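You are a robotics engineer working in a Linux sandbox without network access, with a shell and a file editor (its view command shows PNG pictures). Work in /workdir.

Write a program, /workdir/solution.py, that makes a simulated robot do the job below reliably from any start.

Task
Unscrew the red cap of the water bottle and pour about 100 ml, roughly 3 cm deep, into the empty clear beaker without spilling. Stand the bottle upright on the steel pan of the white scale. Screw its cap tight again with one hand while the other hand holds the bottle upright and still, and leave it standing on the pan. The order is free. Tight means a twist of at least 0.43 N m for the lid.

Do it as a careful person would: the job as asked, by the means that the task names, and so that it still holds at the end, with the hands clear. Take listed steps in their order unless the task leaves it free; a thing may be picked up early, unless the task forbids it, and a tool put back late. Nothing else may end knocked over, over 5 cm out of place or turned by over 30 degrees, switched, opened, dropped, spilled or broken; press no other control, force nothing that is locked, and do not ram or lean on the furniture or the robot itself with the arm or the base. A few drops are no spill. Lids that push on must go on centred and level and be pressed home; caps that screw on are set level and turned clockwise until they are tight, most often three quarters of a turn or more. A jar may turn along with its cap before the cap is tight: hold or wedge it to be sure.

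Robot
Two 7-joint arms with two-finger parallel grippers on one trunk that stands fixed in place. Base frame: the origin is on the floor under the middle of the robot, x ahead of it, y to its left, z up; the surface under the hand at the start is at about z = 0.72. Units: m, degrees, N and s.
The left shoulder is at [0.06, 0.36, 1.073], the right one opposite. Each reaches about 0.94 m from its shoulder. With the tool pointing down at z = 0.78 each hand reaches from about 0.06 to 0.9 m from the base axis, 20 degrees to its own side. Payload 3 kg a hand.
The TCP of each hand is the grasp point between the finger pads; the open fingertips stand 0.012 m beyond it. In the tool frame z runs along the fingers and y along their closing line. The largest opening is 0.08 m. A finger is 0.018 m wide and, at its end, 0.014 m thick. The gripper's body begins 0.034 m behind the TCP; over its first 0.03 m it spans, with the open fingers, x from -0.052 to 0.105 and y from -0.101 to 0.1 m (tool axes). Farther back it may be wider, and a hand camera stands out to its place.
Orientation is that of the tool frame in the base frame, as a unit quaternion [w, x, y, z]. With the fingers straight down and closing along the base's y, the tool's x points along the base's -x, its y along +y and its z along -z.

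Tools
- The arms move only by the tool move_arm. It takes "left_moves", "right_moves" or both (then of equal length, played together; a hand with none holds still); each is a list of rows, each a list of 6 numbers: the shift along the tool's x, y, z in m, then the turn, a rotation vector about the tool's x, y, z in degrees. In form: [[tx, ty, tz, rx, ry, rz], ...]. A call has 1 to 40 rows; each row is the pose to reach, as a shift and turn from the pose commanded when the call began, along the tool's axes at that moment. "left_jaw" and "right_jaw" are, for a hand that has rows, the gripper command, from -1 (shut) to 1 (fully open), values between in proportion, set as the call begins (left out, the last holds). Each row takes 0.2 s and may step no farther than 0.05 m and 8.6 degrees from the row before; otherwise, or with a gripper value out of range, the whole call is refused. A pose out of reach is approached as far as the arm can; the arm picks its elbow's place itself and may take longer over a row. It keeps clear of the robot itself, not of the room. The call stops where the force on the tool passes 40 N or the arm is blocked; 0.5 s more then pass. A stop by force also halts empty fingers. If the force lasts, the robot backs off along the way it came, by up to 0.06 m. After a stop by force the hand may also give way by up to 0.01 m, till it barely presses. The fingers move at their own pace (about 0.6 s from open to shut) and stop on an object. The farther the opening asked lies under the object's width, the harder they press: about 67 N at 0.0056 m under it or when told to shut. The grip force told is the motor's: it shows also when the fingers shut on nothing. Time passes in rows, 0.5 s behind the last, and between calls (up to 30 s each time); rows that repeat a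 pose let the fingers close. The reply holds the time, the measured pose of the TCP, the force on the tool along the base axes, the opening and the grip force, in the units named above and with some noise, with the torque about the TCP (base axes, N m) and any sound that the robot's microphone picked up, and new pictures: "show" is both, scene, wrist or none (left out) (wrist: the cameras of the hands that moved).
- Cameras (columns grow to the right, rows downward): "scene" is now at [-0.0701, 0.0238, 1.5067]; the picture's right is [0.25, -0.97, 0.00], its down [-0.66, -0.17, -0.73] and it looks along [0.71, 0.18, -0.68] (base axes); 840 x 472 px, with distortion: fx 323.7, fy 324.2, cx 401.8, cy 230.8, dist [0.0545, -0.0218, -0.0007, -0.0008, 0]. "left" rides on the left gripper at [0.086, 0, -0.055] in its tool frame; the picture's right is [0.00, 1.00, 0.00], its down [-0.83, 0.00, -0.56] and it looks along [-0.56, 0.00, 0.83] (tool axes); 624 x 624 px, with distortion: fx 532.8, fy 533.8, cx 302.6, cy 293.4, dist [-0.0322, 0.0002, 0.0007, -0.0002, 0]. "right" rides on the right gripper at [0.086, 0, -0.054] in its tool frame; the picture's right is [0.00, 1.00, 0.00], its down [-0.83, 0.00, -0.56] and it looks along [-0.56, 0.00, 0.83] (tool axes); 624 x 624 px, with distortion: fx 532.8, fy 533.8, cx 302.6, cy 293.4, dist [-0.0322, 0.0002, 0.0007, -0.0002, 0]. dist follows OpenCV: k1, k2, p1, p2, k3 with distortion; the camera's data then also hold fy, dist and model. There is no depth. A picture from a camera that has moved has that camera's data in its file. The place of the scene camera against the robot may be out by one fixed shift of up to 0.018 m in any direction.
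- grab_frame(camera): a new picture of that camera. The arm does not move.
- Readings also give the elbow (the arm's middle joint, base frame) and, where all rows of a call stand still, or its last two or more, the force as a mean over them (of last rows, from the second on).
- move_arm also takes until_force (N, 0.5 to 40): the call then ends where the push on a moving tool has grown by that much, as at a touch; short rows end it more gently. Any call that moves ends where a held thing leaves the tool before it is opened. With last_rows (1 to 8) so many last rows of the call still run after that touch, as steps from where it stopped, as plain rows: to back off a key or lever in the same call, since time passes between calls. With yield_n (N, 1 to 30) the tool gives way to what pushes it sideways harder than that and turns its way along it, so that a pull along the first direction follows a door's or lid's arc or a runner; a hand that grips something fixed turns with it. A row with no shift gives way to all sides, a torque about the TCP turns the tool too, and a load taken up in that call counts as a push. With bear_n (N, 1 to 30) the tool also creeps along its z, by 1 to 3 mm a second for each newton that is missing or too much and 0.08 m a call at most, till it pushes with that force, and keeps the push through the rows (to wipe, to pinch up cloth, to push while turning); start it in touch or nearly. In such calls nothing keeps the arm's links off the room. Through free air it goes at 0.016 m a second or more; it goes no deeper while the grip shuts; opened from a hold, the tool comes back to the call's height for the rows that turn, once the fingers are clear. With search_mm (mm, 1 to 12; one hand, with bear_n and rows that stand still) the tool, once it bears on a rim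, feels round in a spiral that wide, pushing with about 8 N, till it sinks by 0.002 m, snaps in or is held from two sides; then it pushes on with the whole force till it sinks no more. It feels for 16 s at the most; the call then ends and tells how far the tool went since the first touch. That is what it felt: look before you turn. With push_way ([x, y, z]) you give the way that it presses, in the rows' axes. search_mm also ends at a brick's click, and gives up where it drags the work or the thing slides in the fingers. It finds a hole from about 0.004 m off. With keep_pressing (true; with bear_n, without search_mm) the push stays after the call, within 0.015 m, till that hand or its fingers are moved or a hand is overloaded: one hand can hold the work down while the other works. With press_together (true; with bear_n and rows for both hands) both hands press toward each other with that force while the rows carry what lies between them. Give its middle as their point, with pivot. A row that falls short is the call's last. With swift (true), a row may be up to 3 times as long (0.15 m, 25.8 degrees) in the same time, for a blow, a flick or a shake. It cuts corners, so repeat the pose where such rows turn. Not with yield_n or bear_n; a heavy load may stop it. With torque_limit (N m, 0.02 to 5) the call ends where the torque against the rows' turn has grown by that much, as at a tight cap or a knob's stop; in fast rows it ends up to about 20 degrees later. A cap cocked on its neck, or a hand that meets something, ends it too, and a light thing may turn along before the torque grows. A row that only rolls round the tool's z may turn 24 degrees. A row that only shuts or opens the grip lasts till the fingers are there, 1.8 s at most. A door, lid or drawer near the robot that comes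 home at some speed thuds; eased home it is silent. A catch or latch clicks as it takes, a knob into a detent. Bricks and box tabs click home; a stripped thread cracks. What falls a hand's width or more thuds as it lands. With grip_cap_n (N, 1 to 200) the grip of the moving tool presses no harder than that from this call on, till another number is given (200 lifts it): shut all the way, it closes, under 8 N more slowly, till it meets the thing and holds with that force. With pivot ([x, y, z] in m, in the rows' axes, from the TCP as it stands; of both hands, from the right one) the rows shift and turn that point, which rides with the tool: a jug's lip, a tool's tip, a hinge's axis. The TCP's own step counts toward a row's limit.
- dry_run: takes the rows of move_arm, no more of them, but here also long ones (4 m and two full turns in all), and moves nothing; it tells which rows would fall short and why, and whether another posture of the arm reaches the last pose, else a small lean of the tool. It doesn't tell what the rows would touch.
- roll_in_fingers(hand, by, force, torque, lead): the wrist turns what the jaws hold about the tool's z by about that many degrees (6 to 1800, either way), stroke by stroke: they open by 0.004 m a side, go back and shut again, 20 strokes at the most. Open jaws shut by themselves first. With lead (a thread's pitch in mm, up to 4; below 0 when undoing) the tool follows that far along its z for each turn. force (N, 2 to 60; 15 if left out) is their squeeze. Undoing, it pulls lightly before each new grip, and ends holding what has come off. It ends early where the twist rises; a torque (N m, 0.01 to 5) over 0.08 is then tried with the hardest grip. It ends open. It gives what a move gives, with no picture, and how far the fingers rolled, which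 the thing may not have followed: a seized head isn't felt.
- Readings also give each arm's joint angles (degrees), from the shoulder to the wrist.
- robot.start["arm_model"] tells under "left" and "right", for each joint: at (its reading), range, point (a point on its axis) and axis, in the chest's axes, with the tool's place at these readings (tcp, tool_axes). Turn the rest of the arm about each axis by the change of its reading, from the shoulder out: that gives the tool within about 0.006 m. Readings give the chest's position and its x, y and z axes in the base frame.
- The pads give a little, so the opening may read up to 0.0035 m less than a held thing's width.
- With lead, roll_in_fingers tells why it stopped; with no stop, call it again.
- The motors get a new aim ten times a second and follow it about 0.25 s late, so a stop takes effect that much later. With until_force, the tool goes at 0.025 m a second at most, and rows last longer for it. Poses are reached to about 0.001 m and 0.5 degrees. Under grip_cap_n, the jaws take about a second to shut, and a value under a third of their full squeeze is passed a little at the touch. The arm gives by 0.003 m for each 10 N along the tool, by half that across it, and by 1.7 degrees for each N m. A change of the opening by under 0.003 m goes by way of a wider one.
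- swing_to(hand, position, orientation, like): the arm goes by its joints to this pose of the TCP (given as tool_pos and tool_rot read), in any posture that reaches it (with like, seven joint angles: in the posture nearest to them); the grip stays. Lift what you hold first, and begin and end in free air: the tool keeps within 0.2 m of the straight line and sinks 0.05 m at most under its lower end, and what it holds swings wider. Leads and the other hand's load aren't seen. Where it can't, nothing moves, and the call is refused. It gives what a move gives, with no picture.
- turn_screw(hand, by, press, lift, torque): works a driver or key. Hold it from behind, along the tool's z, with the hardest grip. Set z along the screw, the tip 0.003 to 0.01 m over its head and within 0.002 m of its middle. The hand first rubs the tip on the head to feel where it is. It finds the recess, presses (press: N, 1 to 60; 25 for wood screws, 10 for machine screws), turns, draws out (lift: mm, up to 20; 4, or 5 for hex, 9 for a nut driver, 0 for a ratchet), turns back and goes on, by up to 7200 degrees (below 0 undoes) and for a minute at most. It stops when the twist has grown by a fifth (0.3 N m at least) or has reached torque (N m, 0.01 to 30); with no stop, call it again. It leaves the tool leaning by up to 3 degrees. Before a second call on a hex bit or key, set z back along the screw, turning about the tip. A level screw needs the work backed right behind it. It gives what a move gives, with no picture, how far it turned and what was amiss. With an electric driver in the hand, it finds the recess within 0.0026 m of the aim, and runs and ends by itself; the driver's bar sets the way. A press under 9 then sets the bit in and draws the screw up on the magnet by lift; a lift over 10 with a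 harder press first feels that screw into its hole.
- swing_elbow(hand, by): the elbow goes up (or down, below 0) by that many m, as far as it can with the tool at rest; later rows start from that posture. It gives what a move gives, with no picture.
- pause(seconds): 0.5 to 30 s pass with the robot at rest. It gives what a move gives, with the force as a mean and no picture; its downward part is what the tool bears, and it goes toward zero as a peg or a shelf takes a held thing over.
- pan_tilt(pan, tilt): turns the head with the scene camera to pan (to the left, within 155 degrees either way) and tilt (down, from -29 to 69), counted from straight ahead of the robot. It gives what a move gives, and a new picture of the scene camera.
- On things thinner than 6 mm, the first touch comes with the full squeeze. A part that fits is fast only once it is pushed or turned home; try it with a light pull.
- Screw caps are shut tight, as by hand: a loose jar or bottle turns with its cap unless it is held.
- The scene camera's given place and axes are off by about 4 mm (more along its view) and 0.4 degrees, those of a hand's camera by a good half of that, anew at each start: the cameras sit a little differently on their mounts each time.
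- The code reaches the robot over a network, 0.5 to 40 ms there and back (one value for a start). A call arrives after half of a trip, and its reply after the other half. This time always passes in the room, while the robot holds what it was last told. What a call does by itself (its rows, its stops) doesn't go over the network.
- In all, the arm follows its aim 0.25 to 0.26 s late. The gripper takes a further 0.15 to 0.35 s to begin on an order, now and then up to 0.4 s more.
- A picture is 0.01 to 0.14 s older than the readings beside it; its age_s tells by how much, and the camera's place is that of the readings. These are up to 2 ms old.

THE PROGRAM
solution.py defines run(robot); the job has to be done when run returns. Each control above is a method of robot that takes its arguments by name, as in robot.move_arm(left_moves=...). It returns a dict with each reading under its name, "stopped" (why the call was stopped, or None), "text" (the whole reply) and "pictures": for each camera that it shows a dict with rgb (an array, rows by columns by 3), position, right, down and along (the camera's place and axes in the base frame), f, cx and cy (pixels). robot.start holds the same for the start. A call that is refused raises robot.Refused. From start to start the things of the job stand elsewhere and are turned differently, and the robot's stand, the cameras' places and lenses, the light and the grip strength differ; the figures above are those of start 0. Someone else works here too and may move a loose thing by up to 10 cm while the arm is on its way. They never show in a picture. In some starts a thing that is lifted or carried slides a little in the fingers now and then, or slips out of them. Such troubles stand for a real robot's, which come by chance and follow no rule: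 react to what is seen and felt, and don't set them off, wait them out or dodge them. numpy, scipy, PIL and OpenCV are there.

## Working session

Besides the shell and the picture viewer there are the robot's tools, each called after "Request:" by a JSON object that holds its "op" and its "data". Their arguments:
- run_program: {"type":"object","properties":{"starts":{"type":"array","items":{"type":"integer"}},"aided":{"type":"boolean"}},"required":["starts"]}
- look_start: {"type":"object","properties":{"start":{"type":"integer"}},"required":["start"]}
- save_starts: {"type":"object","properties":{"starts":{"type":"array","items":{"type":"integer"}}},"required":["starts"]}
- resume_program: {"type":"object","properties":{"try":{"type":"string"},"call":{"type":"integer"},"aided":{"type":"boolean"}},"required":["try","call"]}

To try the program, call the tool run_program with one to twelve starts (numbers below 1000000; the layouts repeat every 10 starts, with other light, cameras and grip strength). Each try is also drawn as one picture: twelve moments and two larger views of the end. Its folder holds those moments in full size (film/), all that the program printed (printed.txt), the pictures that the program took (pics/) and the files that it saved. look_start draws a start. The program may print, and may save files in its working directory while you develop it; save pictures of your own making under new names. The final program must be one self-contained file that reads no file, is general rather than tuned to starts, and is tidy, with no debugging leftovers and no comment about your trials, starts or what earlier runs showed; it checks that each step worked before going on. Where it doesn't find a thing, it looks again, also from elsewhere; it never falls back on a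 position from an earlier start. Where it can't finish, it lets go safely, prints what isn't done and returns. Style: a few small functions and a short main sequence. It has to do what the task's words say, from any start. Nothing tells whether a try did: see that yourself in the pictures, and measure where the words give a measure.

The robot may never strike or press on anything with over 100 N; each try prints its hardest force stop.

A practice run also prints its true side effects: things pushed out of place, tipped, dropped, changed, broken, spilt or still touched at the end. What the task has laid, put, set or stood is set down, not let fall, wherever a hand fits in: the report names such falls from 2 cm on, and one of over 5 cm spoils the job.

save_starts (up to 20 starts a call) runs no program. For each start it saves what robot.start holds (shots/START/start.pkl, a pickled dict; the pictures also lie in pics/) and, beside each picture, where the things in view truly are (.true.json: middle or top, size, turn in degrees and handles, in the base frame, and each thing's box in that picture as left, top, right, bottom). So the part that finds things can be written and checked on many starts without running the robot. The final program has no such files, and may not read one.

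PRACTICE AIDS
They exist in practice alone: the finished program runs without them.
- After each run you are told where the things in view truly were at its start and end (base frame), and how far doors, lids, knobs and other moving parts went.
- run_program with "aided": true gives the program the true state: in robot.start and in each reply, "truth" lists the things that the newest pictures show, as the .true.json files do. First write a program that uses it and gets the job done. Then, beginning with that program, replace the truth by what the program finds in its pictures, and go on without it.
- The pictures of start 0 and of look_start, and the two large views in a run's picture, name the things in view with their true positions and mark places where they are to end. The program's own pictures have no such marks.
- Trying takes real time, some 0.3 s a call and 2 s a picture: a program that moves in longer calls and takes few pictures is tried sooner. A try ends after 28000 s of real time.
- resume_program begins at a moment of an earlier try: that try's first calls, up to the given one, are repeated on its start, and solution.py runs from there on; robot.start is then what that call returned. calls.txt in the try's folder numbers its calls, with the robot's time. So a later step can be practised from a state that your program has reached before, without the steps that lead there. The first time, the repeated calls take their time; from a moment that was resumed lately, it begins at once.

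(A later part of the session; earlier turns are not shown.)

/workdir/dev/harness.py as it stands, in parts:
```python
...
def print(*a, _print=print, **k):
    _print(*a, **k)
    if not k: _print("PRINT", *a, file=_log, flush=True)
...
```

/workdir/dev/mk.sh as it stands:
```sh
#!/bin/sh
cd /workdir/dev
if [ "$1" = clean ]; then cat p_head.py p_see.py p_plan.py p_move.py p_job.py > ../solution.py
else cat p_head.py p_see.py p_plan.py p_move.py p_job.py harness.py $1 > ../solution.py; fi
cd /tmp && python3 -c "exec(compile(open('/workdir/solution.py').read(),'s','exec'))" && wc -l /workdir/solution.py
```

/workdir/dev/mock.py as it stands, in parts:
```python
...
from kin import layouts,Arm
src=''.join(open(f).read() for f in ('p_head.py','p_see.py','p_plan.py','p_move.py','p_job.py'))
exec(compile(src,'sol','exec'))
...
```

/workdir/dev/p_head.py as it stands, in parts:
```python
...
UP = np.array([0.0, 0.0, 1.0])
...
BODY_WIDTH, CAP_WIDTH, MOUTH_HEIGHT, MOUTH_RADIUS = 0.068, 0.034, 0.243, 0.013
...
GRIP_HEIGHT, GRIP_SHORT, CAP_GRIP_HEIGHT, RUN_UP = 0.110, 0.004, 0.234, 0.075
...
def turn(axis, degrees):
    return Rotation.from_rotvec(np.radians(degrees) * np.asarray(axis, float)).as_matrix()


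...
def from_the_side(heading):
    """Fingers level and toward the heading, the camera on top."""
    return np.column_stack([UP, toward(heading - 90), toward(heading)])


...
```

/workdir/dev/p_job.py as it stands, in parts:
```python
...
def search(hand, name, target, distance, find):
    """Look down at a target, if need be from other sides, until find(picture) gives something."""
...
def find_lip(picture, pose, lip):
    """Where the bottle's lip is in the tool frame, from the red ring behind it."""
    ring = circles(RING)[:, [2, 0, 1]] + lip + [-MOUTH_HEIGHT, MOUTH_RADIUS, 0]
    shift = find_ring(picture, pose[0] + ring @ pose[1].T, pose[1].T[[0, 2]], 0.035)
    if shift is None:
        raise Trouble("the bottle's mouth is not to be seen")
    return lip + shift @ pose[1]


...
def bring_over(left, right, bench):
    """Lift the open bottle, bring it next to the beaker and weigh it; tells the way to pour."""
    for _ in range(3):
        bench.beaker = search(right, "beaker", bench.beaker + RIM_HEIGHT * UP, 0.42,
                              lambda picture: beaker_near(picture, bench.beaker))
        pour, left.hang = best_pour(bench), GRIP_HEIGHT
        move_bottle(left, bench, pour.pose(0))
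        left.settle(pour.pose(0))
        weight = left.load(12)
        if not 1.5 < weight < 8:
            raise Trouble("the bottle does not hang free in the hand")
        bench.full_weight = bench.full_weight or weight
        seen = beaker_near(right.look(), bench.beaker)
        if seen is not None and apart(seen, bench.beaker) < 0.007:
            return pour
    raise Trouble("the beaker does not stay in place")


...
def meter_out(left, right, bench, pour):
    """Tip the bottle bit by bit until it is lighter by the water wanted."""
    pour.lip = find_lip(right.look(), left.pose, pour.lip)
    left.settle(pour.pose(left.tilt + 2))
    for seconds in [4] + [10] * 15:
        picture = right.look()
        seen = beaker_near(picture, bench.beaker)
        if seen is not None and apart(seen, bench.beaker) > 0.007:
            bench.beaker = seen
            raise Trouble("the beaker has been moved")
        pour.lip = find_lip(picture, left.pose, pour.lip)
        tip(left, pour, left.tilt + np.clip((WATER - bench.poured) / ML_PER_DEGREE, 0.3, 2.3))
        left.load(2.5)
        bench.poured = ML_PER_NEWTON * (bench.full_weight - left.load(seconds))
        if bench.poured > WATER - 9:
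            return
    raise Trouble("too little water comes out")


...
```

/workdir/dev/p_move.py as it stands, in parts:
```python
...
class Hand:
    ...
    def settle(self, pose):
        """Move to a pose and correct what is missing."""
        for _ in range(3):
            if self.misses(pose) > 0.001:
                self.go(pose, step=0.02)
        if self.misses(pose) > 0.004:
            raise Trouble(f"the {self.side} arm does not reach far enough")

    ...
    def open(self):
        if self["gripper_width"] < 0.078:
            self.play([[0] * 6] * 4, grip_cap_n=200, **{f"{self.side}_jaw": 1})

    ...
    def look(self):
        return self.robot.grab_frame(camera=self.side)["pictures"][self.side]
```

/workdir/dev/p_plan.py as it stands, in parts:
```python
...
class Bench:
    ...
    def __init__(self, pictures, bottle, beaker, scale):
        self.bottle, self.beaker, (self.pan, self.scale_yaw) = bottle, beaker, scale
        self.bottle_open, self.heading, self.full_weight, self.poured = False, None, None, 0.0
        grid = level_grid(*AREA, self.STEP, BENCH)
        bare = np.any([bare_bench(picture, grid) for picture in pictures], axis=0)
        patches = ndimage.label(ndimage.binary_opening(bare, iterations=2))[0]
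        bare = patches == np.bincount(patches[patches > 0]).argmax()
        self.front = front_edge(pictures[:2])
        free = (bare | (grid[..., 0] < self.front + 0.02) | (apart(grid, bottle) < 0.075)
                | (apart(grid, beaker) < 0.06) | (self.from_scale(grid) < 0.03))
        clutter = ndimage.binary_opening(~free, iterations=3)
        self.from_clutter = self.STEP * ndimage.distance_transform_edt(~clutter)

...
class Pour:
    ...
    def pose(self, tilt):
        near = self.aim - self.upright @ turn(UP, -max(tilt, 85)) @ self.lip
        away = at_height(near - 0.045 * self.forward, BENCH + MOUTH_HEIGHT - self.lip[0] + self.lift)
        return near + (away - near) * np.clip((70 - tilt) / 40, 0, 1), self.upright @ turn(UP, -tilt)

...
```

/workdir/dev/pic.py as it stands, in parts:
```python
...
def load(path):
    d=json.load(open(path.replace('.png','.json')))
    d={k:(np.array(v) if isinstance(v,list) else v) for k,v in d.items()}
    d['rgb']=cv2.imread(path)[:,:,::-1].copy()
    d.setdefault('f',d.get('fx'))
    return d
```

View /tmp/m.png

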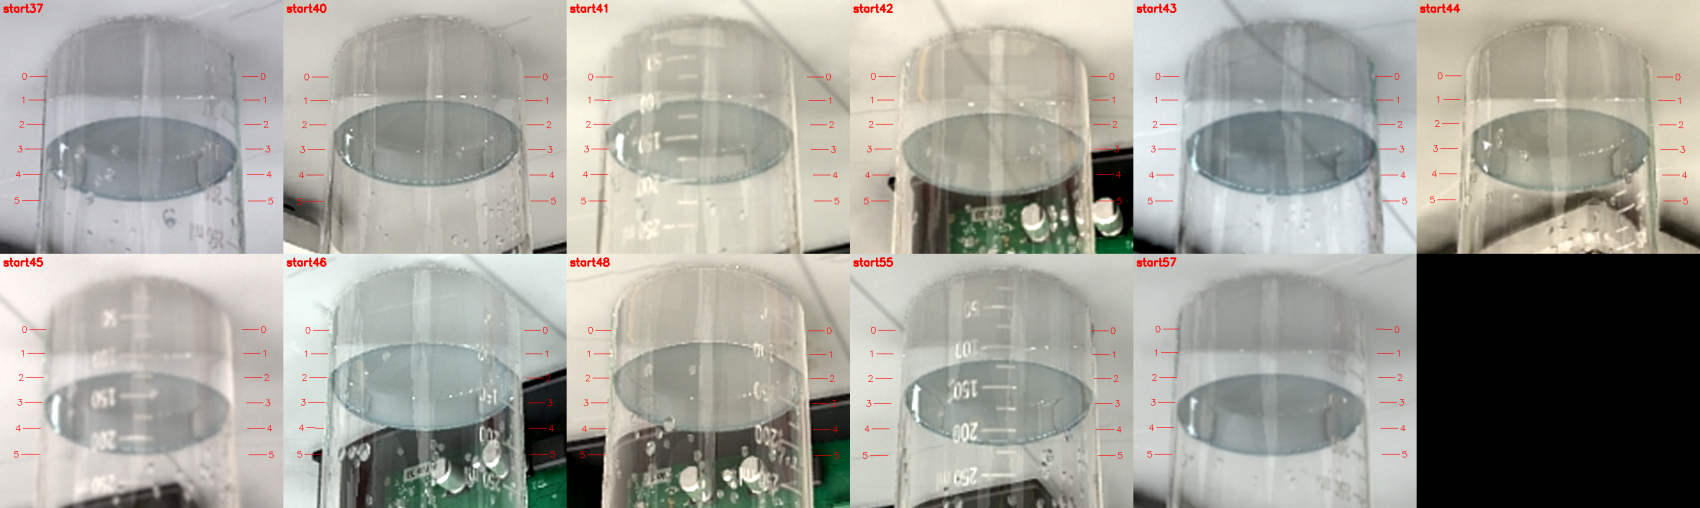

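```bash
cd /workdir/dev; python3 - <<'E'
import re
s=open('p_job.py').read()
s=s.replace("pose[1].T[[0, 2]], 0.035)","pose[1].T[[0, 2]], 0.06)")
s=s.replace("        bench.full_weight = bench.full_weight or weight\n","        bench.full_weight = max(bench.full_weight, weight)\n")
s=s.replace("""    pour.lip = find_lip(right.look(), left.pose, pour.lip)
    left.settle(pour.pose(left.tilt + 2))
""","""    pour.lip = find_lip(right.look(), left.pose, pour.lip)
    if pour.lip[0] < MOUTH_HEIGHT - GRIP_HEIGHT - 0.025:  # after such a slide the foot may have stood
        bench.full_weight = max(bench.full_weight, left.load(12))
    left.settle(pour.pose(left.tilt + 2))
""")
open('p_job.py','w').write(s)
s=open('p_plan.py').read()
s=s.replace("self.bottle_open, self.heading, self.full_weight, self.poured = False, None, None, 0.0","self.bottle_open, self.heading, self.full_weight, self.poured = False, None, 0.0, 0.0")
open('p_plan.py','w').write(s)
E
ls ../runs/027_start48 ../runs/027_start48/pics | head -80; cat ../runs/027_start48/pics/*right.json | head -30; sed -n 1,12p ../runs/027_start48/calls.txt | cut -c1-200; cat pic.py
```

```text
../runs/027_start48:
beaker.pkl
calls.txt
film
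film.png
log.txt
pics
printed.txt
solution.py

../runs/027_start48/pics:
000_left.json
000_left.png
000_right.json
000_right.png
000_scene.json
000_scene.png
002_left.json
002_left.png
005_right.json
005_right.png
007_left.json
007_left.png
010_right.json
010_right.png
014_left.json
014_left.png
017_left.json
017_left.png
031_left.json
031_left.png
035_right.json
035_right.png
037_right.json
037_right.png
056_right.json
056_right.png
060_right.json
060_right.png
062_right.json
062_right.png
064_right.json
064_right.png
069_right.json
069_right.png
084_right.json
084_right.png
086_right.json
086_right.png
091_right.json
091_right.png
094_right.json
094_right.png
107_right.json
107_right.png
109_right.json
109_right.png
112_right.json
112_right.png
123_right.json
123_right.png
124_right.json
124_right.png
128_left.json
128_left.png
{"position": [0.4476, -0.088, 1.1927], "right": [0.0009, 1.0, -0.0003], "down": [0.8269, -0.0005, 0.5625], "along": [0.5625, -0.0008, -0.8269], "f": 532.8, "cx": 302.6, "cy": 293.4, "fy": 533.8, "dist": [-0.0322, 0.0002, 0.0007, -0.0002, 0], "model": "radial", "age_s": 0.094}{"position": [0.2244, -0.1602, 1.2761], "right": [0.001, 1.0, -0.0003], "down": [0.8269, -0.0007, 0.5625], "along": [0.5625, -0.0008, -0.8269], "f": 532.8, "cx": 302.6, "cy": 293.4, "fy": 533.8, "dist": [-0.0322, 0.0002, 0.0007, -0.0002, 0], "model": "radial", "age_s": 0.077}{"position": [0.6606, -0.3645, 1.2746], "right": [-1.0, -0.0019, 0.0005], "down": [-0.0013, 0.8296, 0.5583], "along": [-0.0015, 0.5583, -0.8296], "f": 532.8, "cx": 302.6, "cy": 293.4, "fy": 533.8, "dist": [-0.0322, 0.0002, 0.0007, -0.0002, 0], "model": "radial", "age_s": 0.066}{"position": [0.5567, -0.0129, 1.0638], "right": [-0.3926, 0.9197, -0.0042], "down": [0.76, 0.327, 0.5616], "along": [0.518, 0.2173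, -0.8274], "f": 532.8, "cx": 302.6, "cy": 293.4, "fy": 533.8, "dist": [-0.0322, 0.0002, 0.0007, -0.0002, 0], "model": "radial", "age_s": 0.067}{"position": [0.6712, -0.0598, 1.0639], "right": [-0.9158, -0.4018, 0.0021], "down": [-0.3304, 0.7561, 0.5649], "along": [-0.2286, 0.5167, -0.8251], "f": 532.8, "cx": 302.6, "cy": 293.4, "fy": 533.8, "dist": [-0.0322, 0.0002, 0.0007, -0.0002, 0], "model": "radial", "age_s": 0.083}{"position": [0.692, -0.1791, 1.1275], "right": [-0.8491, 0.5282, -0.005], "down": [0.3891, 0.6317, 0.6705], "along": [0.3573, 0.5674, -0.7419], "f": 532.8, "cx": 302.6, "cy": 293.4, "fy": 533.8, "dist": [-0.0322, 0.0002, 0.0007, -0.0002, 0], "model": "radial", "age_s": 0.078}{"position": [0.6921, -0.1791, 1.1275], "right": [-0.8492, 0.5281, -0.0049], "down": [0.389, 0.6318, 0.6704], "along": [0.3572, 0.5674, -0.742], "f": 532.8, "cx": 302.6, "cy": 293.4, "fy": 533.8, "dist": [-0.0322, 0.0002, 0.0007, -0.0002, 0], "model": "radial", "age_s": 0.063}{"position": [0.6921, -0.1791, 1.1275], "right": [-0.8492, 0.5281, -0.0049], "down": [0.389, 0.6318, 0.6704], "along": [0.3571, 0.5675, -0.742], "f": 532.8, "cx": 302.6, "cy": 293.4, "fy": 533.8, "dist": [-0.0322, 0.0002, 0.0007, -0.0002, 0], "model": "radial", "age_s": 0.073}{"position": [0.6921, -0.179, 1.1275], "right": [-0.8493, 0.528, -0.0049], "down": [0.3889, 0.6318, 0.6704], "along": [0.3571, 0.5675, -0.742], "f": 532.8, "cx": 302.6, "cy": 293.4, "fy": 533.8, "dist": [-0.0322, 0.0002, 0.0007, -0.0002, 0], "model": "radial", "age_s": 0.063}{"position": [0.6921, -0.1791, 1.1275], "right": [-0.8492, 0.528, -0.0049], "down": [0.3889, 0.6318, 0.6705], "along": [0.3572, 0.5675, -0.7419], "f": 532.8, "cx": 302.6, "cy": 293.4, "fy": 533.8, "dist": [-0.0322, 0.0002, 0.0007, -0.0002, 0], "model": "radial", "age_s":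 0.087}{"position": [0.554, -0.0166, 1.0651], "right": [-0.4012, 0.9159, 0.0045], "down": [0.7591, 0.3298, 0.5612], "along": [0.5125, 0.2285, -0.8277], "f": 532.8, "cx": 302.6, "cy": 293.4, "fy": 533.8, "dist": [-0.0322, 0.0002, 0.0007, -0.0002, 0], "model": "radial", "age_s": 0.08}{"position": [0.6666, -0.06, 1.0643], "right": [-0.9205, -0.391, -0.0021], "down": [-0.3252, 0.7626, 0.5593], "along": [-0.2171, 0.5155, -0.8289], "f": 532.8, "cx": 302.6, "cy": 293.4, "fy": 533.8, "dist": [-0.0322, 0.0002, 0.0007, -0.0002, 0], "model": "radial", "age_s": 0.069}{"position": [0.557, -0.015, 1.0647], "right": [-0.4046, 0.9145, -0.0008], "down": [0.7557, 0.3348, 0.5629], "along": [0.515, 0.2271, -0.8266], "f": 532.8, "cx": 302.6, "cy": 293.4, "fy": 533.8, "dist": [-0.0322, 0.0002, 0.0007, -0.0002, 0], "model": "radial", "age_s": 0.076}{"position": [0.6688, -0.0601, 1.0634], "right": [-0.9183, -0.3957, 0.0019], "down": [-0.326, 0.7591, 0.5634], "along": [-0.2243, 0.5169, -0.8261], "f": 532.8, "cx": 302.6, "cy": 293.4, "fy": 533.8, "dist": [-0.0322, 0.0002, 0.0007, -0.0002, 0], "model": "radial", "age_s": 0.066}{"position": [0.5801, -0.3824, 1.1928], "right": [-0.6842, 0.7292, -0.0006], "down": [0.5412, 0.5084, 0.6698], "along": [0.4888, 0.4579, -0.7426], "f": 532.8, "cx": 302.6, "cy": 293.4, "fy": 533.8, "dist": [-0.0322, 0.0002, 0.0007, -0.0002, 0], "model": "radial", "age_s": 0.088}{"position": [0.5571, -0.0171, 1.0647], "right": [-0.3974, 0.9176, -0.0001], "down": [0.7578, 0.3283, 0.5638], "along": [0.5174, 0.224, -0.8259], "f": 532.8, "cx": 302.6, "cy": 293.4, "fy": 533.8, "dist": [-0.0322, 0.0002, 0.0007, -0.0002, 0], "model": "radial", "age_s": 0.064}{"position": [0.6688, -0.059, 1.0645], "right": [-0.9203, -0.3914, -0.0038], "down": [-0.3265, 0.7621, 0.5591], "along": [-0.2159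, 0.5157, -0.8291], "f": 532.8, "cx": 302.6, "cy": 293.4, "fy": 533.8, "dist": [-0.0322, 0.0002, 0.0007, -0.0002, 0], "model": "radial", "age_s": 0.077}{"position": [0.5809, -0.3829, 1.193], "right": [-0.6879, 0.7258, 0.0007], "down": [0.5379, 0.5091, 0.672], "along": [0.4873, 0.4627, -0.7406], "f": 532.8, "cx": 302.6, "cy": 293.4, "fy": 533.8, "dist": [-0.0322, 0.0002, 0.0007, -0.0002, 0], "model": "radial", "age_s": 0.088}{"position": [0.5809, -0.3829, 1.1929], "right": [-0.6879, 0.7259, 0.0009], "down": [0.5381, 0.509, 0.6719], "along": [0.4872, 0.4627, -0.7407], "f": 532.8, "cx": 302.6, "cy": 293.4, "fy": 533.8, "dist": [-0.0322, 0.0002, 0.0007, -0.0002, 0], "model": "radial", "age_s": 0.092}1 3.2 s move_arm
2 3.2 s grab_frame
3 6.2 s move_arm
4 6.2 s grab_frame
5 10.2 s move_arm
6 10.2 s grab_frame
7 14.2 s move_arm
8 14.2 s grab_frame
9 24.1 s move_arm
10 27.5 s move_arm
11 27.5 s grab_frame
12 31.5 s move_arm
import json,cv2,numpy as np
def load(path):
    d=json.load(open(path.replace('.png','.json')))
    d={k:(np.array(v) if isinstance(v,list) else v) for k,v in d.items()}
    d['rgb']=cv2.imread(path)[:,:,::-1].copy()
    d.setdefault('f',d.get('fx'))
    return d
```

```bash
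cd /workdir/dev; cat > t11.py <<'E'
exec(open('p_head.py').read()+open('p_see.py').read()+open('p_plan.py').read()+open('p_move.py').read()+open('p_job.py').read())
import glob,re,time
from pic import load
for d in sorted(glob.glob('../runs/027_*')):
    L=open(d+'/log.txt').read().split('\n')
    i=next(k for k,l in enumerate(L) if l.startswith('>> meter_out'))
    h=float(re.search(r'h=(-?\d+)',L[i]).group(1))
    l=next(l for l in L[i::-1] if ' move_ L' in l); pos=np.array(eval(re.search(r' l(\[.*?\])',l).group(1)))
    P=[load(f) for f in sorted(glob.glob(d+'/pics/*right.png'))]
    k=next(k for k in range(len(P)-2) if np.linalg.norm(P[k]['position']-P[k+2]['position'])<.001 and np.linalg.norm(P[k]['position']-P[k+1]['position'])<.001)
    pic=P[k+2]; rot=from_the_side(h)@turn(UP,-85)
    out=[]
    t=time.process_time()
    for dx in (0,0.02,-0.02,0.05):
        try: out.append((1000*find_lip(pic,(pos,rot),np.array([0.133+dx,-0.013,0.004]))[[0,2]]).round(1))
        except Trouble: out.append(None)
    print(d[-7:],next(l for l in L[i:] if 'find_lip' in l),*out,round((time.process_time()-t)/4,2))
E
python3 t11.py
```

```text
start37 << find_lip [ 0.1339 -0.013   0.0017] [134.    1.3] [134.    1.2] [134.2   1.2] [134.1   1.2] 0.12
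start40 << find_lip [ 0.1301 -0.013   0.0088] [130.3   8.6] [130.2   8.6] [130.3   8.7] [130.2   8.6] 0.05
start41 << find_lip [ 0.1315 -0.013   0.0032] [131.5   3.2] [131.7   3.1] [131.9   3. ] [131.6   3.2] 0.04
start42 << find_lip [ 0.1134 -0.013   0.0061] [114.    5.1] [113.6   5.2] [113.8   5.4] None 0.04
start43 << find_lip [ 0.1338 -0.013   0.0046] [133.8   4.8] [133.9   4.6] [133.6   5. ] [133.6   4.9] 0.04
start44 << find_lip [ 0.1323 -0.013   0.0049] [132.3   4.6] [132.4   4.8] [131.9   5.2] [132.2   4.9] 0.04
start45 << find_lip [ 0.1292 -0.013   0.008 ] [129.6   6.7] [129.3   7. ] [129.6   6.9] [129.9   6.6] 0.05
start46 << find_lip [ 0.1323 -0.013   0.005 ] [131.9   5.6] [132.4   5. ] [131.9   5.5] [131.6   5.8] 0.04
start48 << find_lip [ 0.0994 -0.013   0.0031] [99.1  3.1] [99.4  3.2] [99.3  3.2] None 0.04
start49 << find_lip [ 0.1332 -0.013   0.0047] [133.1   4.9] [133.2   4.9] [133.2   5. ] [133.2   5. ] 0.04
start55 << find_lip [ 0.1322 -0.013   0.0054] [132.2   5.1] [132.4   4.9] [132.    5.1] [132.1   5.1] 0.04
start57 << find_lip [ 0.1175 -0.013   0.0059] [117.6   5.9] [117.5   5.9] [117.5   6. ] [124.6  -0. ] 0.04
```

```bash
cd /workdir/dev; ./mk.sh clean; python3 -m pyflakes ../solution.py 2>&1 | head; awk 'length>105{print FILENAME": "FNR": "length}' ../solution.py; (time python3 mock.py all) 2>&1 | tail -16 | cut -c1-200; python3 mock.py ev 2>&1 | tail -30 | cut -c1-200; ./mk.sh clean; grep -c "harness" ../solution.py
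```

```text
866 /workdir/solution.py
python3.13: No module named pyflakes

real	0m0.537s
user	0m0.648s
sys	0m0.111s
866 /workdir/solution.py
0
```

```bash
cd /workdir/dev; cat mock.py | cut -c1-220
```

```text
"""Kinematic mock: checks code paths, row limits and reach. Perception after the survey is faked."""
import sys,pickle,time
from kin import layouts,Arm
src=''.join(open(f).read() for f in ('p_head.py','p_see.py','p_plan.py','p_move.py','p_job.py'))
exec(compile(src,'sol','exec'))
np.set_printoptions(precision=3,suppress=True)
st=pickle.load(open('../shots/0/start.pkl','rb'))
_beaker,_scale,_caps=find_beaker,find_scale,find_caps
class Refused(Exception): pass
class Mock:
    Refused=Refused
    def __init__(s,layout,events=(),ik=True,verbose=False,things=None):
        s.pics=pickle.load(open(f'../data/four{layout}.pkl','rb'))[0][:4]
        B,K,P=things or layouts()[layout]
        s.B,s.K,s.P=at_height(B,BENCH),at_height(K,BENCH),P; s.yaw=_scale(s.pics[::-1])[1]
        s.arm={h:Arm(st,h) for h in ('left','right')}; s.q={h:np.array(st[h+'_joint angles']) for h in s.arm}
        s.pose={h:s.arm[h].fk(s.q[h])[:2] for h in s.arm}
        s.w={h:0.08 for h in s.arm}; s.f={h:0 for h in s.arm}; s.open=False; s.held={}; s.t=0; s.ml=0; s.n=0; s.events=dict(events); s.ik=ik; s.v=verbose; s.notes=[]
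        s.start=s.reply(); s.looks=0
    def reply(s,stopped=None,**k):
        r=dict(stopped=stopped,text=str(stopped),**k)
        for h in s.arm:
            p,R=s.pose[h]
            r.update({h+'_tool_pos':list(p),h+'_tool_rot':list(np.roll(Rotation.from_matrix(R).as_quat(),1)),h+'_gripper_width':s.w[h],h+'_grip_force':s.f[h],h+'_joint angles':list(s.q[h]),
              h+'_mean force':[0,0,-(3.22-s.ml/102)*(h in s.held)+np.random.randn()*.04]})
        return r
    def put(s,h,p,R):
        if s.ik:
            q,e=s.arm[h].ik(p,R,s.q[h],it=8,center=20); 
            if e>0.002: q,e=s.arm[h].ik(p,R,q,it=30)
            s.q[h]=q
            if e>0.002:
                s.notes.append(f'short {h} {s.where()} {p} e={e:.3f} q={q.round()}'); p,R=s.arm[h].fk(q)[:2]
        s.pose[h]=(p,R)
    def where(s):
        f=sys._getframe(); n=[]
        while f:
            if f.f_code.co_filename=='sol': n.append(f.f_code.co_name)
            f=f.f_back
        return '/'.join(x for x in n[::-1] if x not in('run','persist','do','play','go','<lambda>'))
    def event(s):
        w=s.where()
        for k in list(s.events):
            if k in w and k not in('SLIP','ROLLED'): s.events.pop(k)(s); print('   event at',w)
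    def foot(s,h):
        p,R=s.pose[h]; return p+R@s.held[h]
    def move_arm(s,until_force=None,pivot=None,**k):
        s.event()
        h='left' if 'left_moves' in k else 'right'; rows=np.array(k[h+'_moves']); p0,R0=s.pose[h]
        assert 1<=len(rows)<=40,len(rows)
        pv=np.zeros(3) if pivot is None else np.array(pivot); last=(p0,R0); way=[]
        for row in rows:
            R=R0@Rotation.from_rotvec(row[3:],degrees=True).as_matrix(); p=p0+R0@(row[:3]+pv)-R@pv
            d=Rotation.from_matrix(last[1].T@R).as_rotvec(degrees=True)
            if np.linalg.norm(p-last[0])>0.05 or np.linalg.norm(d)>(24 if np.linalg.norm(d[:2])<.01 and np.linalg.norm(p-last[0])<1e-6 else 8.6): raise Refused(f'row {d} {p-last[0]} in {s.where()}')
            last=(p,R); way.append(last)
        s.t+=0.2*len(rows)+0.5; stop=None
        jaw=k.get(h+'_jaw')
        if jaw==1:
            s.w[h]=0.08; s.f[h]=0; s.held.pop(h,None)
        if jaw==-1:
            s.t+=1.6; s.f[h]=k['grip_cap_n']; side=R0[2,2]>-.5
            ok=apart(p0,s.B)<0.012; s.w[h]=(0.069 if side else 0.034) if ok else 0
            if ok: s.held[h]=R0.T@(s.B-p0)
        for p,R in way:
            s.put(h,p,R)
            if h in s.held:
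                f=s.foot(h); g=BENCH+(PAN_HEIGHT if apart(f,s.P)<0.08 else 0)
                if R[2,0]>-.5 and R[2,2]>-.5 and R[2,0]<.5: s.ml=max(s.ml,27*(np.degrees(np.arccos(R[2,0]))-88.2))
                if until_force and f[2]<g: s.pose[h]=(p+(g-f[2])*UP,R); s.B=s.foot(h); stop='touch'; break
                s.B=f
                if s.events.get('SLIP') and s.events['SLIP'] in s.where() and f[2]>g+0.015:
                    s.events.pop('SLIP'); s.held.pop(h); s.w[h]=0; s.B=at_height(f,g); stop='left the tool'; break
            elif h=='right' and s.open and until_force and s.w[h]<.04 and p[2]<(BENCH+.238 if apart(p,s.B)<.01 else BENCH+.012): stop='touch'; break
        if s.v: print(f'{s.t:.0f}',h,s.where(),s.pose[h][0],s.q[h].round(),stop or '')
        return s.reply(stop)
    def swing_to(s,hand,position,orientation,like):
        s.event(); s.t+=3; R=Rotation.from_quat(np.roll(orientation,-1)).as_matrix()
        q,e=s.arm[hand].ik(np.array(position),R,like,it=100,center=20)
        if e>0.003: raise Refused('swing')
        s.q[hand]=q; s.pose[hand]=(np.array(position),R); return s.reply()
    def pause(s,seconds): s.event(); s.t+=seconds+.5; return s.reply()
    def roll_in_fingers(s,hand,by,force,torque,lead):
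        s.t+=26; s.held.pop('right',None); s.open=by<0; p,R=s.pose[hand]
        a=(-195 if by<0 else 9)-s.q[hand][6]; s.q[hand][6]+=a; s.pose[hand]=(p,R@turn(UP,a))
        if by>0: s.w[hand]=.052; s.f[hand]=0
        return s.reply('it has come off' if by<0 else 'rose to the torque',**{'fingers rolled':s.events.pop('ROLLED',261) if by>0 else -360})
    def grab_frame(s,camera):
        s.event(); s.looks+=1
        return {'pictures':{camera:s.pics[s.looks-1] if s.looks<=4 else {'fake':1}}}
def go(m):
    global find_beaker,find_scale,find_caps,find_ring,find_lip
    find_beaker=lambda pics,*a: m.K.copy()
    find_scale=lambda pics: (m.P.copy(),m.yaw)
    find_caps=lambda p,floor=BENCH: [] if m.open or abs(m.B[2]-floor)>.01 else [at_height(m.B,floor)]
    def find_ring(p,ring,ways,reach):
        d=at_height(m.B-ring.mean(0),0); return d if abs(d).max()<reach else None
    find_lip=lambda p,pose,lip: lip
    t=time.time(); run(m)
    print(f'   t={m.t:.0f} ml={m.ml:.0f} off={apart(m.B,m.P):.3f} z={m.B[2]:.3f} open={m.open} w={m.w} cpu={time.time()-t:.0f}')
    seen=set()
    for n in m.notes:
        k=n.split()[2]
        if k not in seen: seen.add(k); print('   ',n)
def mv(name,d): return lambda s: setattr(s,name,getattr(s,name)+[*d,0])
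if __name__=='__main__':
    if sys.argv[1]=='all':
        for l in map(int,sys.argv[2:]): print('layout',l); go(Mock(l))
    if sys.argv[1]=='v': go(Mock(int(sys.argv[2]),verbose=True))
    if sys.argv[1]=='ev':
        EV=[{'carry/grip_cap':mv('B',(.05,.06))},{'come_beside/swing':mv('B',(.0,.08))},{'grip_body':mv('B',(.03,-.05))},{'bring_over/move_bottle':mv('K',(-.07,.05))},{'meter_out':mv('K',(.05,.05))},
          {'SLIP':'bring_over'},{'SLIP':'stand_it'},{'SLIP':'put_back'},{'stand_it_on_the_pan/carry/move_bottle':mv('P',(.05,0))},{'stand_it_on_the_pan/carry/set_down':mv('P',(.1,0))},{'ROLLED':40},{'close_the_bottle':mv
        for i in map(int,sys.argv[2:]): print('event',i,list(EV[i].items())[0][0]); go(Mock(0,EV[i],ik=False))
```

```bash
cd /workdir/dev; python3 mock.py all 0 3 8 2>&1 | cut -c1-200; python3 mock.py ev 0 1 2 3 4 5 6 7 8 9 10 11 2>&1 | cut -c1-200; python3 - <<'E'
import ast,re
s=open('/workdir/solution.py').read(); t=ast.parse(s)
names=[n.name for n in ast.walk(t) if isinstance(n,(ast.FunctionDef,ast.ClassDef))]+[x.id for n in t.body if isinstance(n,ast.Assign) for tt in n.targets for x in ast.walk(tt) if isinstance(x,ast.Name)]
print([n for n in names if len(re.findall(r'\b'+n+r'\b',s))<2])
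print(max(map(len,s.split('\n'))))
E
```

```text
layout 0
Done, with 94 ml poured by weight.
   t=282 ml=88 off=0.000 z=0.760 open=False w={'left': 0.08, 'right': 0.08} cpu=6
layout 3
Done, with 95 ml poured by weight.
   t=303 ml=105 off=0.000 z=0.760 open=False w={'left': 0.08, 'right': 0.08} cpu=5
layout 8
Done, with 92 ml poured by weight.
   t=282 ml=89 off=0.000 z=0.760 open=False w={'left': 0.08, 'right': 0.08} cpu=5
event 0 carry/grip_cap
   event at open_the_bottle/take_hold/come_beside/carry/grip_cap
While trying to open the bottle: the fingers missed the cap.
Done, with 92 ml poured by weight.
   t=331 ml=86 off=0.000 z=0.760 open=False w={'left': 0.08, 'right': 0.08} cpu=6
event 1 come_beside/swing
   event at open_the_bottle/take_hold/come_beside/swing/rise
While trying to open the bottle: the bottle has been moved.
Done, with 96 ml poured by weight.
   t=353 ml=103 off=0.000 z=0.760 open=False w={'left': 0.08, 'right': 0.08} cpu=7
event 2 grip_body
   event at open_the_bottle/take_hold/grip_body/touches
While trying to open the bottle: the fingers missed the bottle.
While trying to open the bottle: the bottle has been moved.
Done, with 101 ml poured by weight.
   t=415 ml=90 off=0.000 z=0.760 open=False w={'left': 0.08, 'right': 0.08} cpu=7
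event 3 bring_over/move_bottle
   event at pour_the_water/bring_over/move_bottle
Done, with 94 ml poured by weight.
   t=342 ml=97 off=0.000 z=0.760 open=False w={'left': 0.08, 'right': 0.08} cpu=6
event 4 meter_out
   event at pour_the_water/meter_out/look
While trying to pour the water: the beaker has been moved.
Done, with 93 ml poured by weight.
   t=403 ml=97 off=0.000 z=0.760 open=False w={'left': 0.08, 'right': 0.08} cpu=5
event 5 SLIP
While trying to pour the water: the left arm was stopped: left the tool.
Done, with 92 ml poured by weight.
   t=360 ml=89 off=0.000 z=0.760 open=False w={'left': 0.08, 'right': 0.08} cpu=4
event 6 SLIP
While trying to stand it on the pan: the right arm was stopped: left the tool.
Done, with 100 ml poured by weight.
   t=345 ml=93 off=0.000 z=0.760 open=False w={'left': 0.08, 'right': 0.08} cpu=3
event 7 SLIP
While trying to pour the water: the left arm was stopped: left the tool.
Done, with 96 ml poured by weight.
   t=320 ml=91 off=0.000 z=0.760 open=False w={'left': 0.08, 'right': 0.08} cpu=4
event 8 stand_it_on_the_pan/carry/move_bottle
   event at stand_it_on_the_pan/carry/move_bottle
Done, with 101 ml poured by weight.
   t=342 ml=99 off=0.000 z=0.760 open=False w={'left': 0.08, 'right': 0.08} cpu=3
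event 9 stand_it_on_the_pan/carry/set_down
   event at stand_it_on_the_pan/carry/set_down/touches
Done, with 101 ml poured by weight.
   t=345 ml=101 off=0.000 z=0.760 open=False w={'left': 0.08, 'right': 0.08} cpu=4
event 10 ROLLED
While trying to close the bottle: the cap jams on the neck.
Done, with 109 ml poured by weight.
   t=435 ml=105 off=0.000 z=0.760 open=False w={'left': 0.08, 'right': 0.08} cpu=6
event 11 close_the_bottle
   event at close_the_bottle/take_hold/measure_bottle/travel
While trying to close the bottle: the bottle has been moved.
While trying to close the bottle: there is no room on the bench for both hands.
While trying to close the bottle: there is no room on the bench for both hands.
While trying to close the bottle: there is no room on the bench for both hands.
Not done (four tries failed): close the bottle, stand it on the pan
   t=276 ml=99 off=0.246 z=0.720 open=True w={'left': 0.08, 'right': 0.08} cpu=5
['run', '__getitem__']
105
```

Request:
{"op": "run_program", "data": {"starts": [60,61,62,63,64,65,66,67,68,69,70,71]}}

```text
start 60: the program ran to its end; ended at 342 s after 120 calls; force stops 0; side effects: water bottle broken; picture: runs/028_start60/film.png
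truly, at the start (base frame, m): deionised water bottle middle [0.548, 0.213, 0.841], turned 55.0 degrees; lab beaker middle [0.543, 0.015, 0.767], turned 141.0 degrees; top of the scale pan top [0.489, -0.196, 0.76], turned 95.0 degrees; lid middle [0.548, 0.213, 0.955], turned 55.0 degrees; scale tare button middle [0.594, -0.134, 0.759], slid to -0.0 (shut 0.0, open 0.004); scale pan middle [0.489, -0.196, 0.757], slid to 0.0002 (shut 0.0, open 0.004); counting scale middle [0.519, -0.193, 0.738], turned 95.0 degrees; circuit board middle [0.747, 0.04, 0.784], turned -90.0 degrees
truly, at the end (base frame, m): deionised water bottle middle [0.488, -0.196, 0.881], turned -2.0 degrees; lab beaker middle [0.543, 0.015, 0.767], turned 141.0 degrees; top of the scale pan top [0.489, -0.196, 0.76], turned 95.0 degrees; lid middle [0.488, -0.196, 0.995], turned -84.0 degrees
truly, parts that move: scale tare button slides from 0 (shut) to 4 (open) mm: -0 at the start, -0 to -0 on the way, -0 at the end; scale pan slides from 0 (shut) to 4 (open) mm: 0.2 at the start, 0.2 to 0.5 on the way, 0.5 at the end
Done, with 95 ml poured by weight.

start 61: the program ran to its end; ended at 274 s after 90 calls; force stops 0; side effects: none; picture: runs/028_start61/film.png
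truly, at the start (base frame, m): deionised water bottle middle [0.452, 0.107, 0.841], turned 133.0 degrees; lab beaker middle [0.628, 0.016, 0.767], turned -100.0 degrees; top of the scale pan top [0.54, -0.258, 0.76], turned -175.0 degrees; lid middle [0.452, 0.107, 0.955], turned 133.0 degrees; scale pan middle [0.54, -0.258, 0.757], slid to 0.0002 (shut 0.0, open 0.004); counting scale middle [0.537, -0.228, 0.738], turned -175.0 degrees; scale tare button middle [0.478, -0.153, 0.759], slid to -0.0 (shut 0.0, open 0.004); relay middle [0.719, -0.418, 0.738], turned -90.0 degrees; relay pocket tray middle [0.683, -0.48, 0.726], turned -90.0 degrees
truly, at the end (base frame, m): deionised water bottle middle [0.535, -0.257, 0.881], turned 96.0 degrees; lab beaker middle [0.628, 0.016, 0.767], turned -100.0 degrees; top of the scale pan top [0.54, -0.258, 0.76], turned -175.0 degrees; lid middle [0.535, -0.257, 0.995], turned 6.0 degrees
truly, parts that move: scale pan slides from 0 (shut) to 4 (open) mm: 0.2 at the start, 0.2 to 0.5 on the way, 0.5 at the end; scale tare button slides from 0 (shut) to 4 (open) mm: -0 at the start, -0 to -0 on the way, -0 at the end; loader magazine door turns from 0 (shut) to 90 (open) degrees: 0 at the start, 0 to 0 on the way, 0 at the end
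Done, with 96 ml poured by weight.

start 62: the program ran to its end; ended at 323 s after 109 calls; force stops 0; side effects: none; picture: runs/028_start62/film.png
truly, at the start (base frame, m): deionised water bottle middle [0.572, 0.374, 0.841], turned -101.0 degrees; lab beaker middle [0.788, 0.154, 0.767], turned -15.0 degrees; top of the scale pan top [0.693, -0.005, 0.76], turned -79.0 degrees; lid middle [0.572, 0.374, 0.955], turned -101.0 degrees; scale tare button middle [0.595, -0.077, 0.759], slid to -0.0 (shut 0.0, open 0.004)
truly, at the end (base frame, m): deionised water bottle middle [0.694, -0.007, 0.881], turned -144.0 degrees; lab beaker middle [0.788, 0.154, 0.767], turned -15.0 degrees; top of the scale pan top [0.693, -0.005, 0.76], turned -79.0 degrees
truly, parts that move: scale tare button slides from 0 (shut) to 4 (open) mm: -0 at the start, -0 to -0 on the way, -0 at the end; scale pan slides from 0 (shut) to 4 (open) mm: 0.2 at the start, 0.2 to 0.5 on the way, 0.5 at the end
Done, with 105 ml poured by weight.

start 63: the program ran to its end; ended at 326 s after 114 calls; force stops 0; side effects: none; picture: runs/028_start63/film.png
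truly, at the start (base frame, m): deionised water bottle middle [0.519, 0.338, 0.841], turned 43.0 degrees; lab beaker middle [0.555, 0.148, 0.767], turned 173.0 degrees; top of the scale pan top [0.701, -0.061, 0.76], turned 111.0 degrees; lid middle [0.519, 0.338, 0.955], turned 43.0 degrees
truly, at the end (base frame, m): deionised water bottle middle [0.696, -0.059, 0.881], turned 4.0 degrees; lab beaker middle [0.555, 0.148, 0.767], turned 173.0 degrees; top of the scale pan top [0.701, -0.061, 0.76], turned 111.0 degrees
truly, parts that move: scale pan slides from 0 (shut) to 4 (open) mm: 0.2 at the start, 0.2 to 0.5 on the way, 0.5 at the end; scale tare button slides from 0 (shut) to 4 (open) mm: -0 at the start, -0 to -0 on the way, -0 at the end
Done, with 101 ml poured by weight.

start 64: the program ran to its end; ended at 280 s after 91 calls; force stops 0; side effects: none; picture: runs/028_start64/film.png
truly, at the start (base frame, m): deionised water bottle middle [0.484, 0.151, 0.841], turned -57.0 degrees; lab beaker middle [0.447, -0.051, 0.767], turned 105.0 degrees; top of the scale pan top [0.602, -0.196, 0.76], turned 86.0 degrees; lid middle [0.484, 0.151, 0.955], turned -57.0 degrees; scale pan middle [0.602, -0.196, 0.757], slid to 0.0002 (shut 0.0, open 0.004); scale tare button middle [0.715, -0.152, 0.759], slid to -0.0 (shut 0.0, open 0.004); counting scale middle [0.632, -0.198, 0.738], turned 86.0 degrees
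truly, at the end (base frame, m): deionised water bottle middle [0.597, -0.197, 0.881], turned -89.0 degrees; lab beaker middle [0.447, -0.051, 0.767], turned 105.0 degrees; top of the scale pan top [0.602, -0.196, 0.76], turned 86.0 degrees; lid middle [0.597, -0.197, 0.995], turned -178.0 degrees
truly, parts that move: scale pan slides from 0 (shut) to 4 (open) mm: 0.2 at the start, 0.2 to 0.5 on the way, 0.5 at the end; scale tare button slides from 0 (shut) to 4 (open) mm: -0 at the start, -0 to -0 on the way, -0 at the end
Done, with 94 ml poured by weight.

start 65: the program ran to its end; ended at 283 s after 95 calls; force stops 0; side effects: none; picture: runs/028_start65/film.png
truly, at the start (base frame, m): deionised water bottle middle [0.484, -0.032, 0.841], turned -39.0 degrees; lab beaker middle [0.664, 0.086, 0.767], turned -103.0 degrees; top of the scale pan top [0.601, -0.223, 0.76], turned 4.0 degrees; lid middle [0.484, -0.032, 0.955], turned -39.0 degrees; scale pan middle [0.601, -0.223, 0.757], slid to 0.0002 (shut 0.0, open 0.004); scale tare button middle [0.661, -0.329, 0.759], slid to -0.0 (shut 0.0, open 0.004); counting scale middle [0.603, -0.253, 0.738], turned 4.0 degrees
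truly, at the end (base frame, m): deionised water bottle middle [0.603, -0.225, 0.881], turned -54.0 degrees; lab beaker middle [0.664, 0.086, 0.767], turned -103.0 degrees; top of the scale pan top [0.601, -0.223, 0.76], turned 4.0 degrees; lid middle [0.603, -0.225, 0.995], turned -145.0 degrees
truly, parts that move: scale pan slides from 0 (shut) to 4 (open) mm: 0.2 at the start, 0.2 to 0.5 on the way, 0.5 at the end; scale tare button slides from 0 (shut) to 4 (open) mm: -0 at the start, -0 to -0 on the way, -0 at the end
Done, with 111 ml poured by weight.

start 66: the program ran to its end; ended at 308 s after 104 calls; force stops 0; side effects: none; picture: runs/028_start66/film.png
truly, at the start (base frame, m): deionised water bottle middle [0.393, 0.248, 0.841], turned 61.0 degrees; lab beaker middle [0.585, -0.036, 0.767], turned -169.0 degrees; top of the scale pan top [0.547, -0.27, 0.76], turned -90.0 degrees; lid middle [0.393, 0.248, 0.955], turned 61.0 degrees; stock bin middle [0.715, 0.355, 0.782], turned -90.0 degrees; relay middle [0.685, 0.383, 0.739], turned -100.0 degrees; relay middle [0.69, 0.329, 0.739], turned -92.0 degrees
truly, at the end (base frame, m): deionised water bottle middle [0.542, -0.274, 0.881], turned -4.0 degrees; lab beaker middle [0.585, -0.036, 0.767], turned -169.0 degrees; top of the scale pan top [0.547, -0.27, 0.76], turned -90.0 degrees; lid middle [0.542, -0.274, 0.995], turned -99.0 degrees; scale tare button middle [0.437, -0.322, 0.759], slid to -0.0 (shut 0.0, open 0.004); relay pocket tray middle [0.511, -0.53, 0.726], turned -90.0 degrees; relay middle [0.547, -0.468, 0.738], turned -90.0 degrees; relay middle [0.547, -0.592, 0.738], turned -90.0 degrees
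truly, parts that move: scale tare button slides from 0 (shut) to 4 (open) mm: -0 at the start, -0 to -0 on the way, -0 at the end; scale pan slides from 0 (shut) to 4 (open) mm: 0.2 at the start, 0.2 to 0.5 on the way, 0.5 at the end
Done, with 109 ml poured by weight.

start 67: the program ran to its end; ended at 329 s after 113 calls; force stops 0; side effects: none; picture: runs/028_start67/film.png
truly, at the start (base frame, m): deionised water bottle middle [0.549, 0.3, 0.841], turned 138.0 degrees; lab beaker middle [0.544, -0.001, 0.767], turned -172.0 degrees; top of the scale pan top [0.686, -0.294, 0.76], turned -175.0 degrees; lid middle [0.549, 0.3, 0.955], turned 138.0 degrees; relay middle [0.69, 0.429, 0.739], turned -92.0 degrees; stock bin middle [0.715, 0.455, 0.782], turned -90.0 degrees; scale tare button middle [0.624, -0.189, 0.759], slid to -0.0 (shut 0.0, open 0.004); relay middle [0.685, 0.483, 0.739], turned -100.0 degrees
truly, at the end (base frame, m): deionised water bottle middle [0.685, -0.293, 0.881], turned 69.0 degrees; lab beaker middle [0.544, -0.001, 0.767], turned -172.0 degrees; top of the scale pan top [0.686, -0.294, 0.76], turned -175.0 degrees; lid middle [0.685, -0.293, 0.995], turned -26.0 degrees
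truly, parts that move: scale tare button slides from 0 (shut) to 4 (open) mm: -0 at the start, -0 to -0 on the way, -0 at the end; scale pan slides from 0 (shut) to 4 (open) mm: 0.2 at the start, 0.2 to 0.5 on the way, 0.5 at the end
Done, with 105 ml poured by weight.

start 68: the program ran to its end; ended at 320 s after 102 calls; force stops 0; side effects: none; picture: runs/028_start68/film.png
truly, at the start (base frame, m): deionised water bottle middle [0.572, 0.213, 0.841], turned 66.0 degrees; lab beaker middle [0.84, 0.059, 0.767], turned -148.0 degrees; top of the scale pan top [0.784, -0.191, 0.76], turned -108.0 degrees; lid middle [0.572, 0.213, 0.955], turned 66.0 degrees; scale tare button middle [0.664, -0.205, 0.759], slid to -0.0 (shut 0.0, open 0.004)
truly, at the end (base frame, m): deionised water bottle middle [0.782, -0.193, 0.881], turned 33.0 degrees; lab beaker middle [0.84, 0.059, 0.767], turned -148.0 degrees; top of the scale pan top [0.784, -0.191, 0.76], turned -108.0 degrees
truly, parts that move: scale tare button slides from 0 (shut) to 4 (open) mm: -0 at the start, -0 to -0 on the way, -0 at the end; scale pan slides from 0 (shut) to 4 (open) mm: 0.2 at the start, 0.2 to 0.5 on the way, 0.5 at the end
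Done, with 95 ml poured by weight.

start 69: the program ran to its end; ended at 317 s after 108 calls; force stops 0; side effects: none; picture: runs/028_start69/film.png
truly, at the start (base frame, m): deionised water bottle middle [0.715, 0.212, 0.841], turned -115.0 degrees; lab beaker middle [0.413, 0.118, 0.767], turned -10.0 degrees; top of the scale pan top [0.527, -0.192, 0.76], turned -68.0 degrees; lid middle [0.715, 0.212, 0.955], turned -115.0 degrees; relay middle [0.64, 0.429, 0.739], turned -92.0 degrees; stock bin middle [0.665, 0.455, 0.782], turned -90.0 degrees; relay middle [0.635, 0.483, 0.739], turned -100.0 degrees; relay middle [0.72, 0.427, 0.739], turned -76.0 degrees; scale pan middle [0.527, -0.192, 0.757], slid to 0.0002 (shut 0.0, open 0.004); circuit board middle [0.643, 0.04, 0.784], turned -90.0 degrees; relay middle [0.715, 0.481, 0.739], turned -84.0 degrees; circuit board middle [0.683, 0.04, 0.784], turned -90.0 degrees; relay middle [0.73, -0.168, 0.737], turned -90.0 degrees; counting scale middle [0.499, -0.203, 0.738], turned -68.0 degrees
truly, at the end (base frame, m): deionised water bottle middle [0.527, -0.194, 0.881], turned -166.0 degrees; lab beaker middle [0.413, 0.118, 0.767], turned -10.0 degrees; top of the scale pan top [0.527, -0.192, 0.76], turned -68.0 degrees; lid middle [0.527, -0.194, 0.995], turned 109.0 degrees; relay middle [0.519, -0.492, 0.738], turned -90.0 degrees; relay pocket tray middle [0.483, -0.43, 0.726], turned -90.0 degrees; relay middle [0.498, -0.737, 0.769], turned -90.0 degrees; relay middle [0.519, -0.368, 0.738], turned -90.0 degrees; scale tare button middle [0.445, -0.282, 0.759], slid to -0.0 (shut 0.0, open 0.004)
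truly, parts that move: scale pan slides from 0 (shut) to 4 (open) mm: 0.2 at the start, 0.2 to 0.5 on the way, 0.5 at the end; scale tare button slides from 0 (shut) to 4 (open) mm: -0 at the start, -0 to -0 on the way, -0 at the end
While trying to open the bottle: a move of the left arm was refused: it found no way there; nothing moved.
Done, with 104 ml poured by weight.

start 70: the program ran to its end; ended at 312 s after 110 calls; force stops 0; side effects: none; picture: runs/028_start70/film.png
truly, at the start (base frame, m): deionised water bottle middle [0.548, 0.213, 0.841], turned 55.0 degrees; lab beaker middle [0.543, 0.015, 0.767], turned 140.0 degrees; top of the scale pan top [0.489, -0.196, 0.76], turned 95.0 degrees; lid middle [0.548, 0.213, 0.955], turned 55.0 degrees; scale tare button middle [0.594, -0.134, 0.759], slid to -0.0 (shut 0.0, open 0.004); scale pan middle [0.489, -0.196, 0.757], slid to 0.0002 (shut 0.0, open 0.004); counting scale middle [0.519, -0.193, 0.738], turned 95.0 degrees; stock bin middle [0.715, 0.455, 0.782], turned -90.0 degrees; relay middle [0.69, 0.429, 0.739], turned -92.0 degrees; relay middle [0.623, -0.368, 0.738], turned -90.0 degrees; relay middle [0.685, 0.483, 0.739], turned -100.0 degrees
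truly, at the end (base frame, m): deionised water bottle middle [0.489, -0.201, 0.881], turned -9.0 degrees; lab beaker middle [0.543, 0.015, 0.767], turned 140.0 degrees; top of the scale pan top [0.489, -0.196, 0.76], turned 95.0 degrees; lid middle [0.489, -0.201, 0.995], turned -96.0 degrees
truly, parts that move: scale tare button slides from 0 (shut) to 4 (open) mm: -0 at the start, -0 to -0 on the way, -0 at the end; scale pan slides from 0 (shut) to 4 (open) mm: 0.2 at the start, 0.2 to 0.5 on the way, 0.5 at the end
Done, with 109 ml poured by weight.

start 71: the program ran to its end; ended at 290 s after 96 calls; force stops 0; side effects: none; picture: runs/028_start71/film.png
truly, at the start (base frame, m): deionised water bottle middle [0.452, 0.107, 0.841], turned 133.0 degrees; lab beaker middle [0.628, 0.016, 0.767], turned -100.0 degrees; top of the scale pan top [0.54, -0.258, 0.76], turned -175.0 degrees; lid middle [0.452, 0.107, 0.955], turned 133.0 degrees; scale pan middle [0.54, -0.258, 0.757], slid to 0.0002 (shut 0.0, open 0.004); counting scale middle [0.537, -0.228, 0.738], turned -175.0 degrees; scale tare button middle [0.478, -0.153, 0.759], slid to -0.0 (shut 0.0, open 0.004); stock bin middle [0.665, 0.405, 0.782], turned -90.0 degrees; relay middle [0.64, 0.379, 0.739], turned -92.0 degrees; relay middle [0.719, -0.418, 0.738], turned -90.0 degrees; relay middle [0.72, 0.377, 0.739], turned -76.0 degrees; relay middle [0.635, 0.433, 0.739], turned -100.0 degrees; relay middle [0.715, 0.431, 0.739], turned -84.0 degrees
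truly, at the end (base frame, m): deionised water bottle middle [0.539, -0.264, 0.881], turned 95.0 degrees; lab beaker middle [0.628, 0.016, 0.767], turned -100.0 degrees; top of the scale pan top [0.54, -0.258, 0.76], turned -175.0 degrees; lid middle [0.539, -0.264, 0.995], turned 7.0 degrees
truly, parts that move: scale pan slides from 0 (shut) to 4 (open) mm: 0.2 at the start, 0.2 to 0.5 on the way, 0.5 at the end; scale tare button slides from 0 (shut) to 4 (open) mm: -0 at the start, -0 to -0 on the way, -0 at the end; loader magazine door turns from 0 (shut) to 90 (open) degrees: 0 at the start, 0 to 0 on the way, 0 at the end
Done, with 100 ml poured by weight.
```

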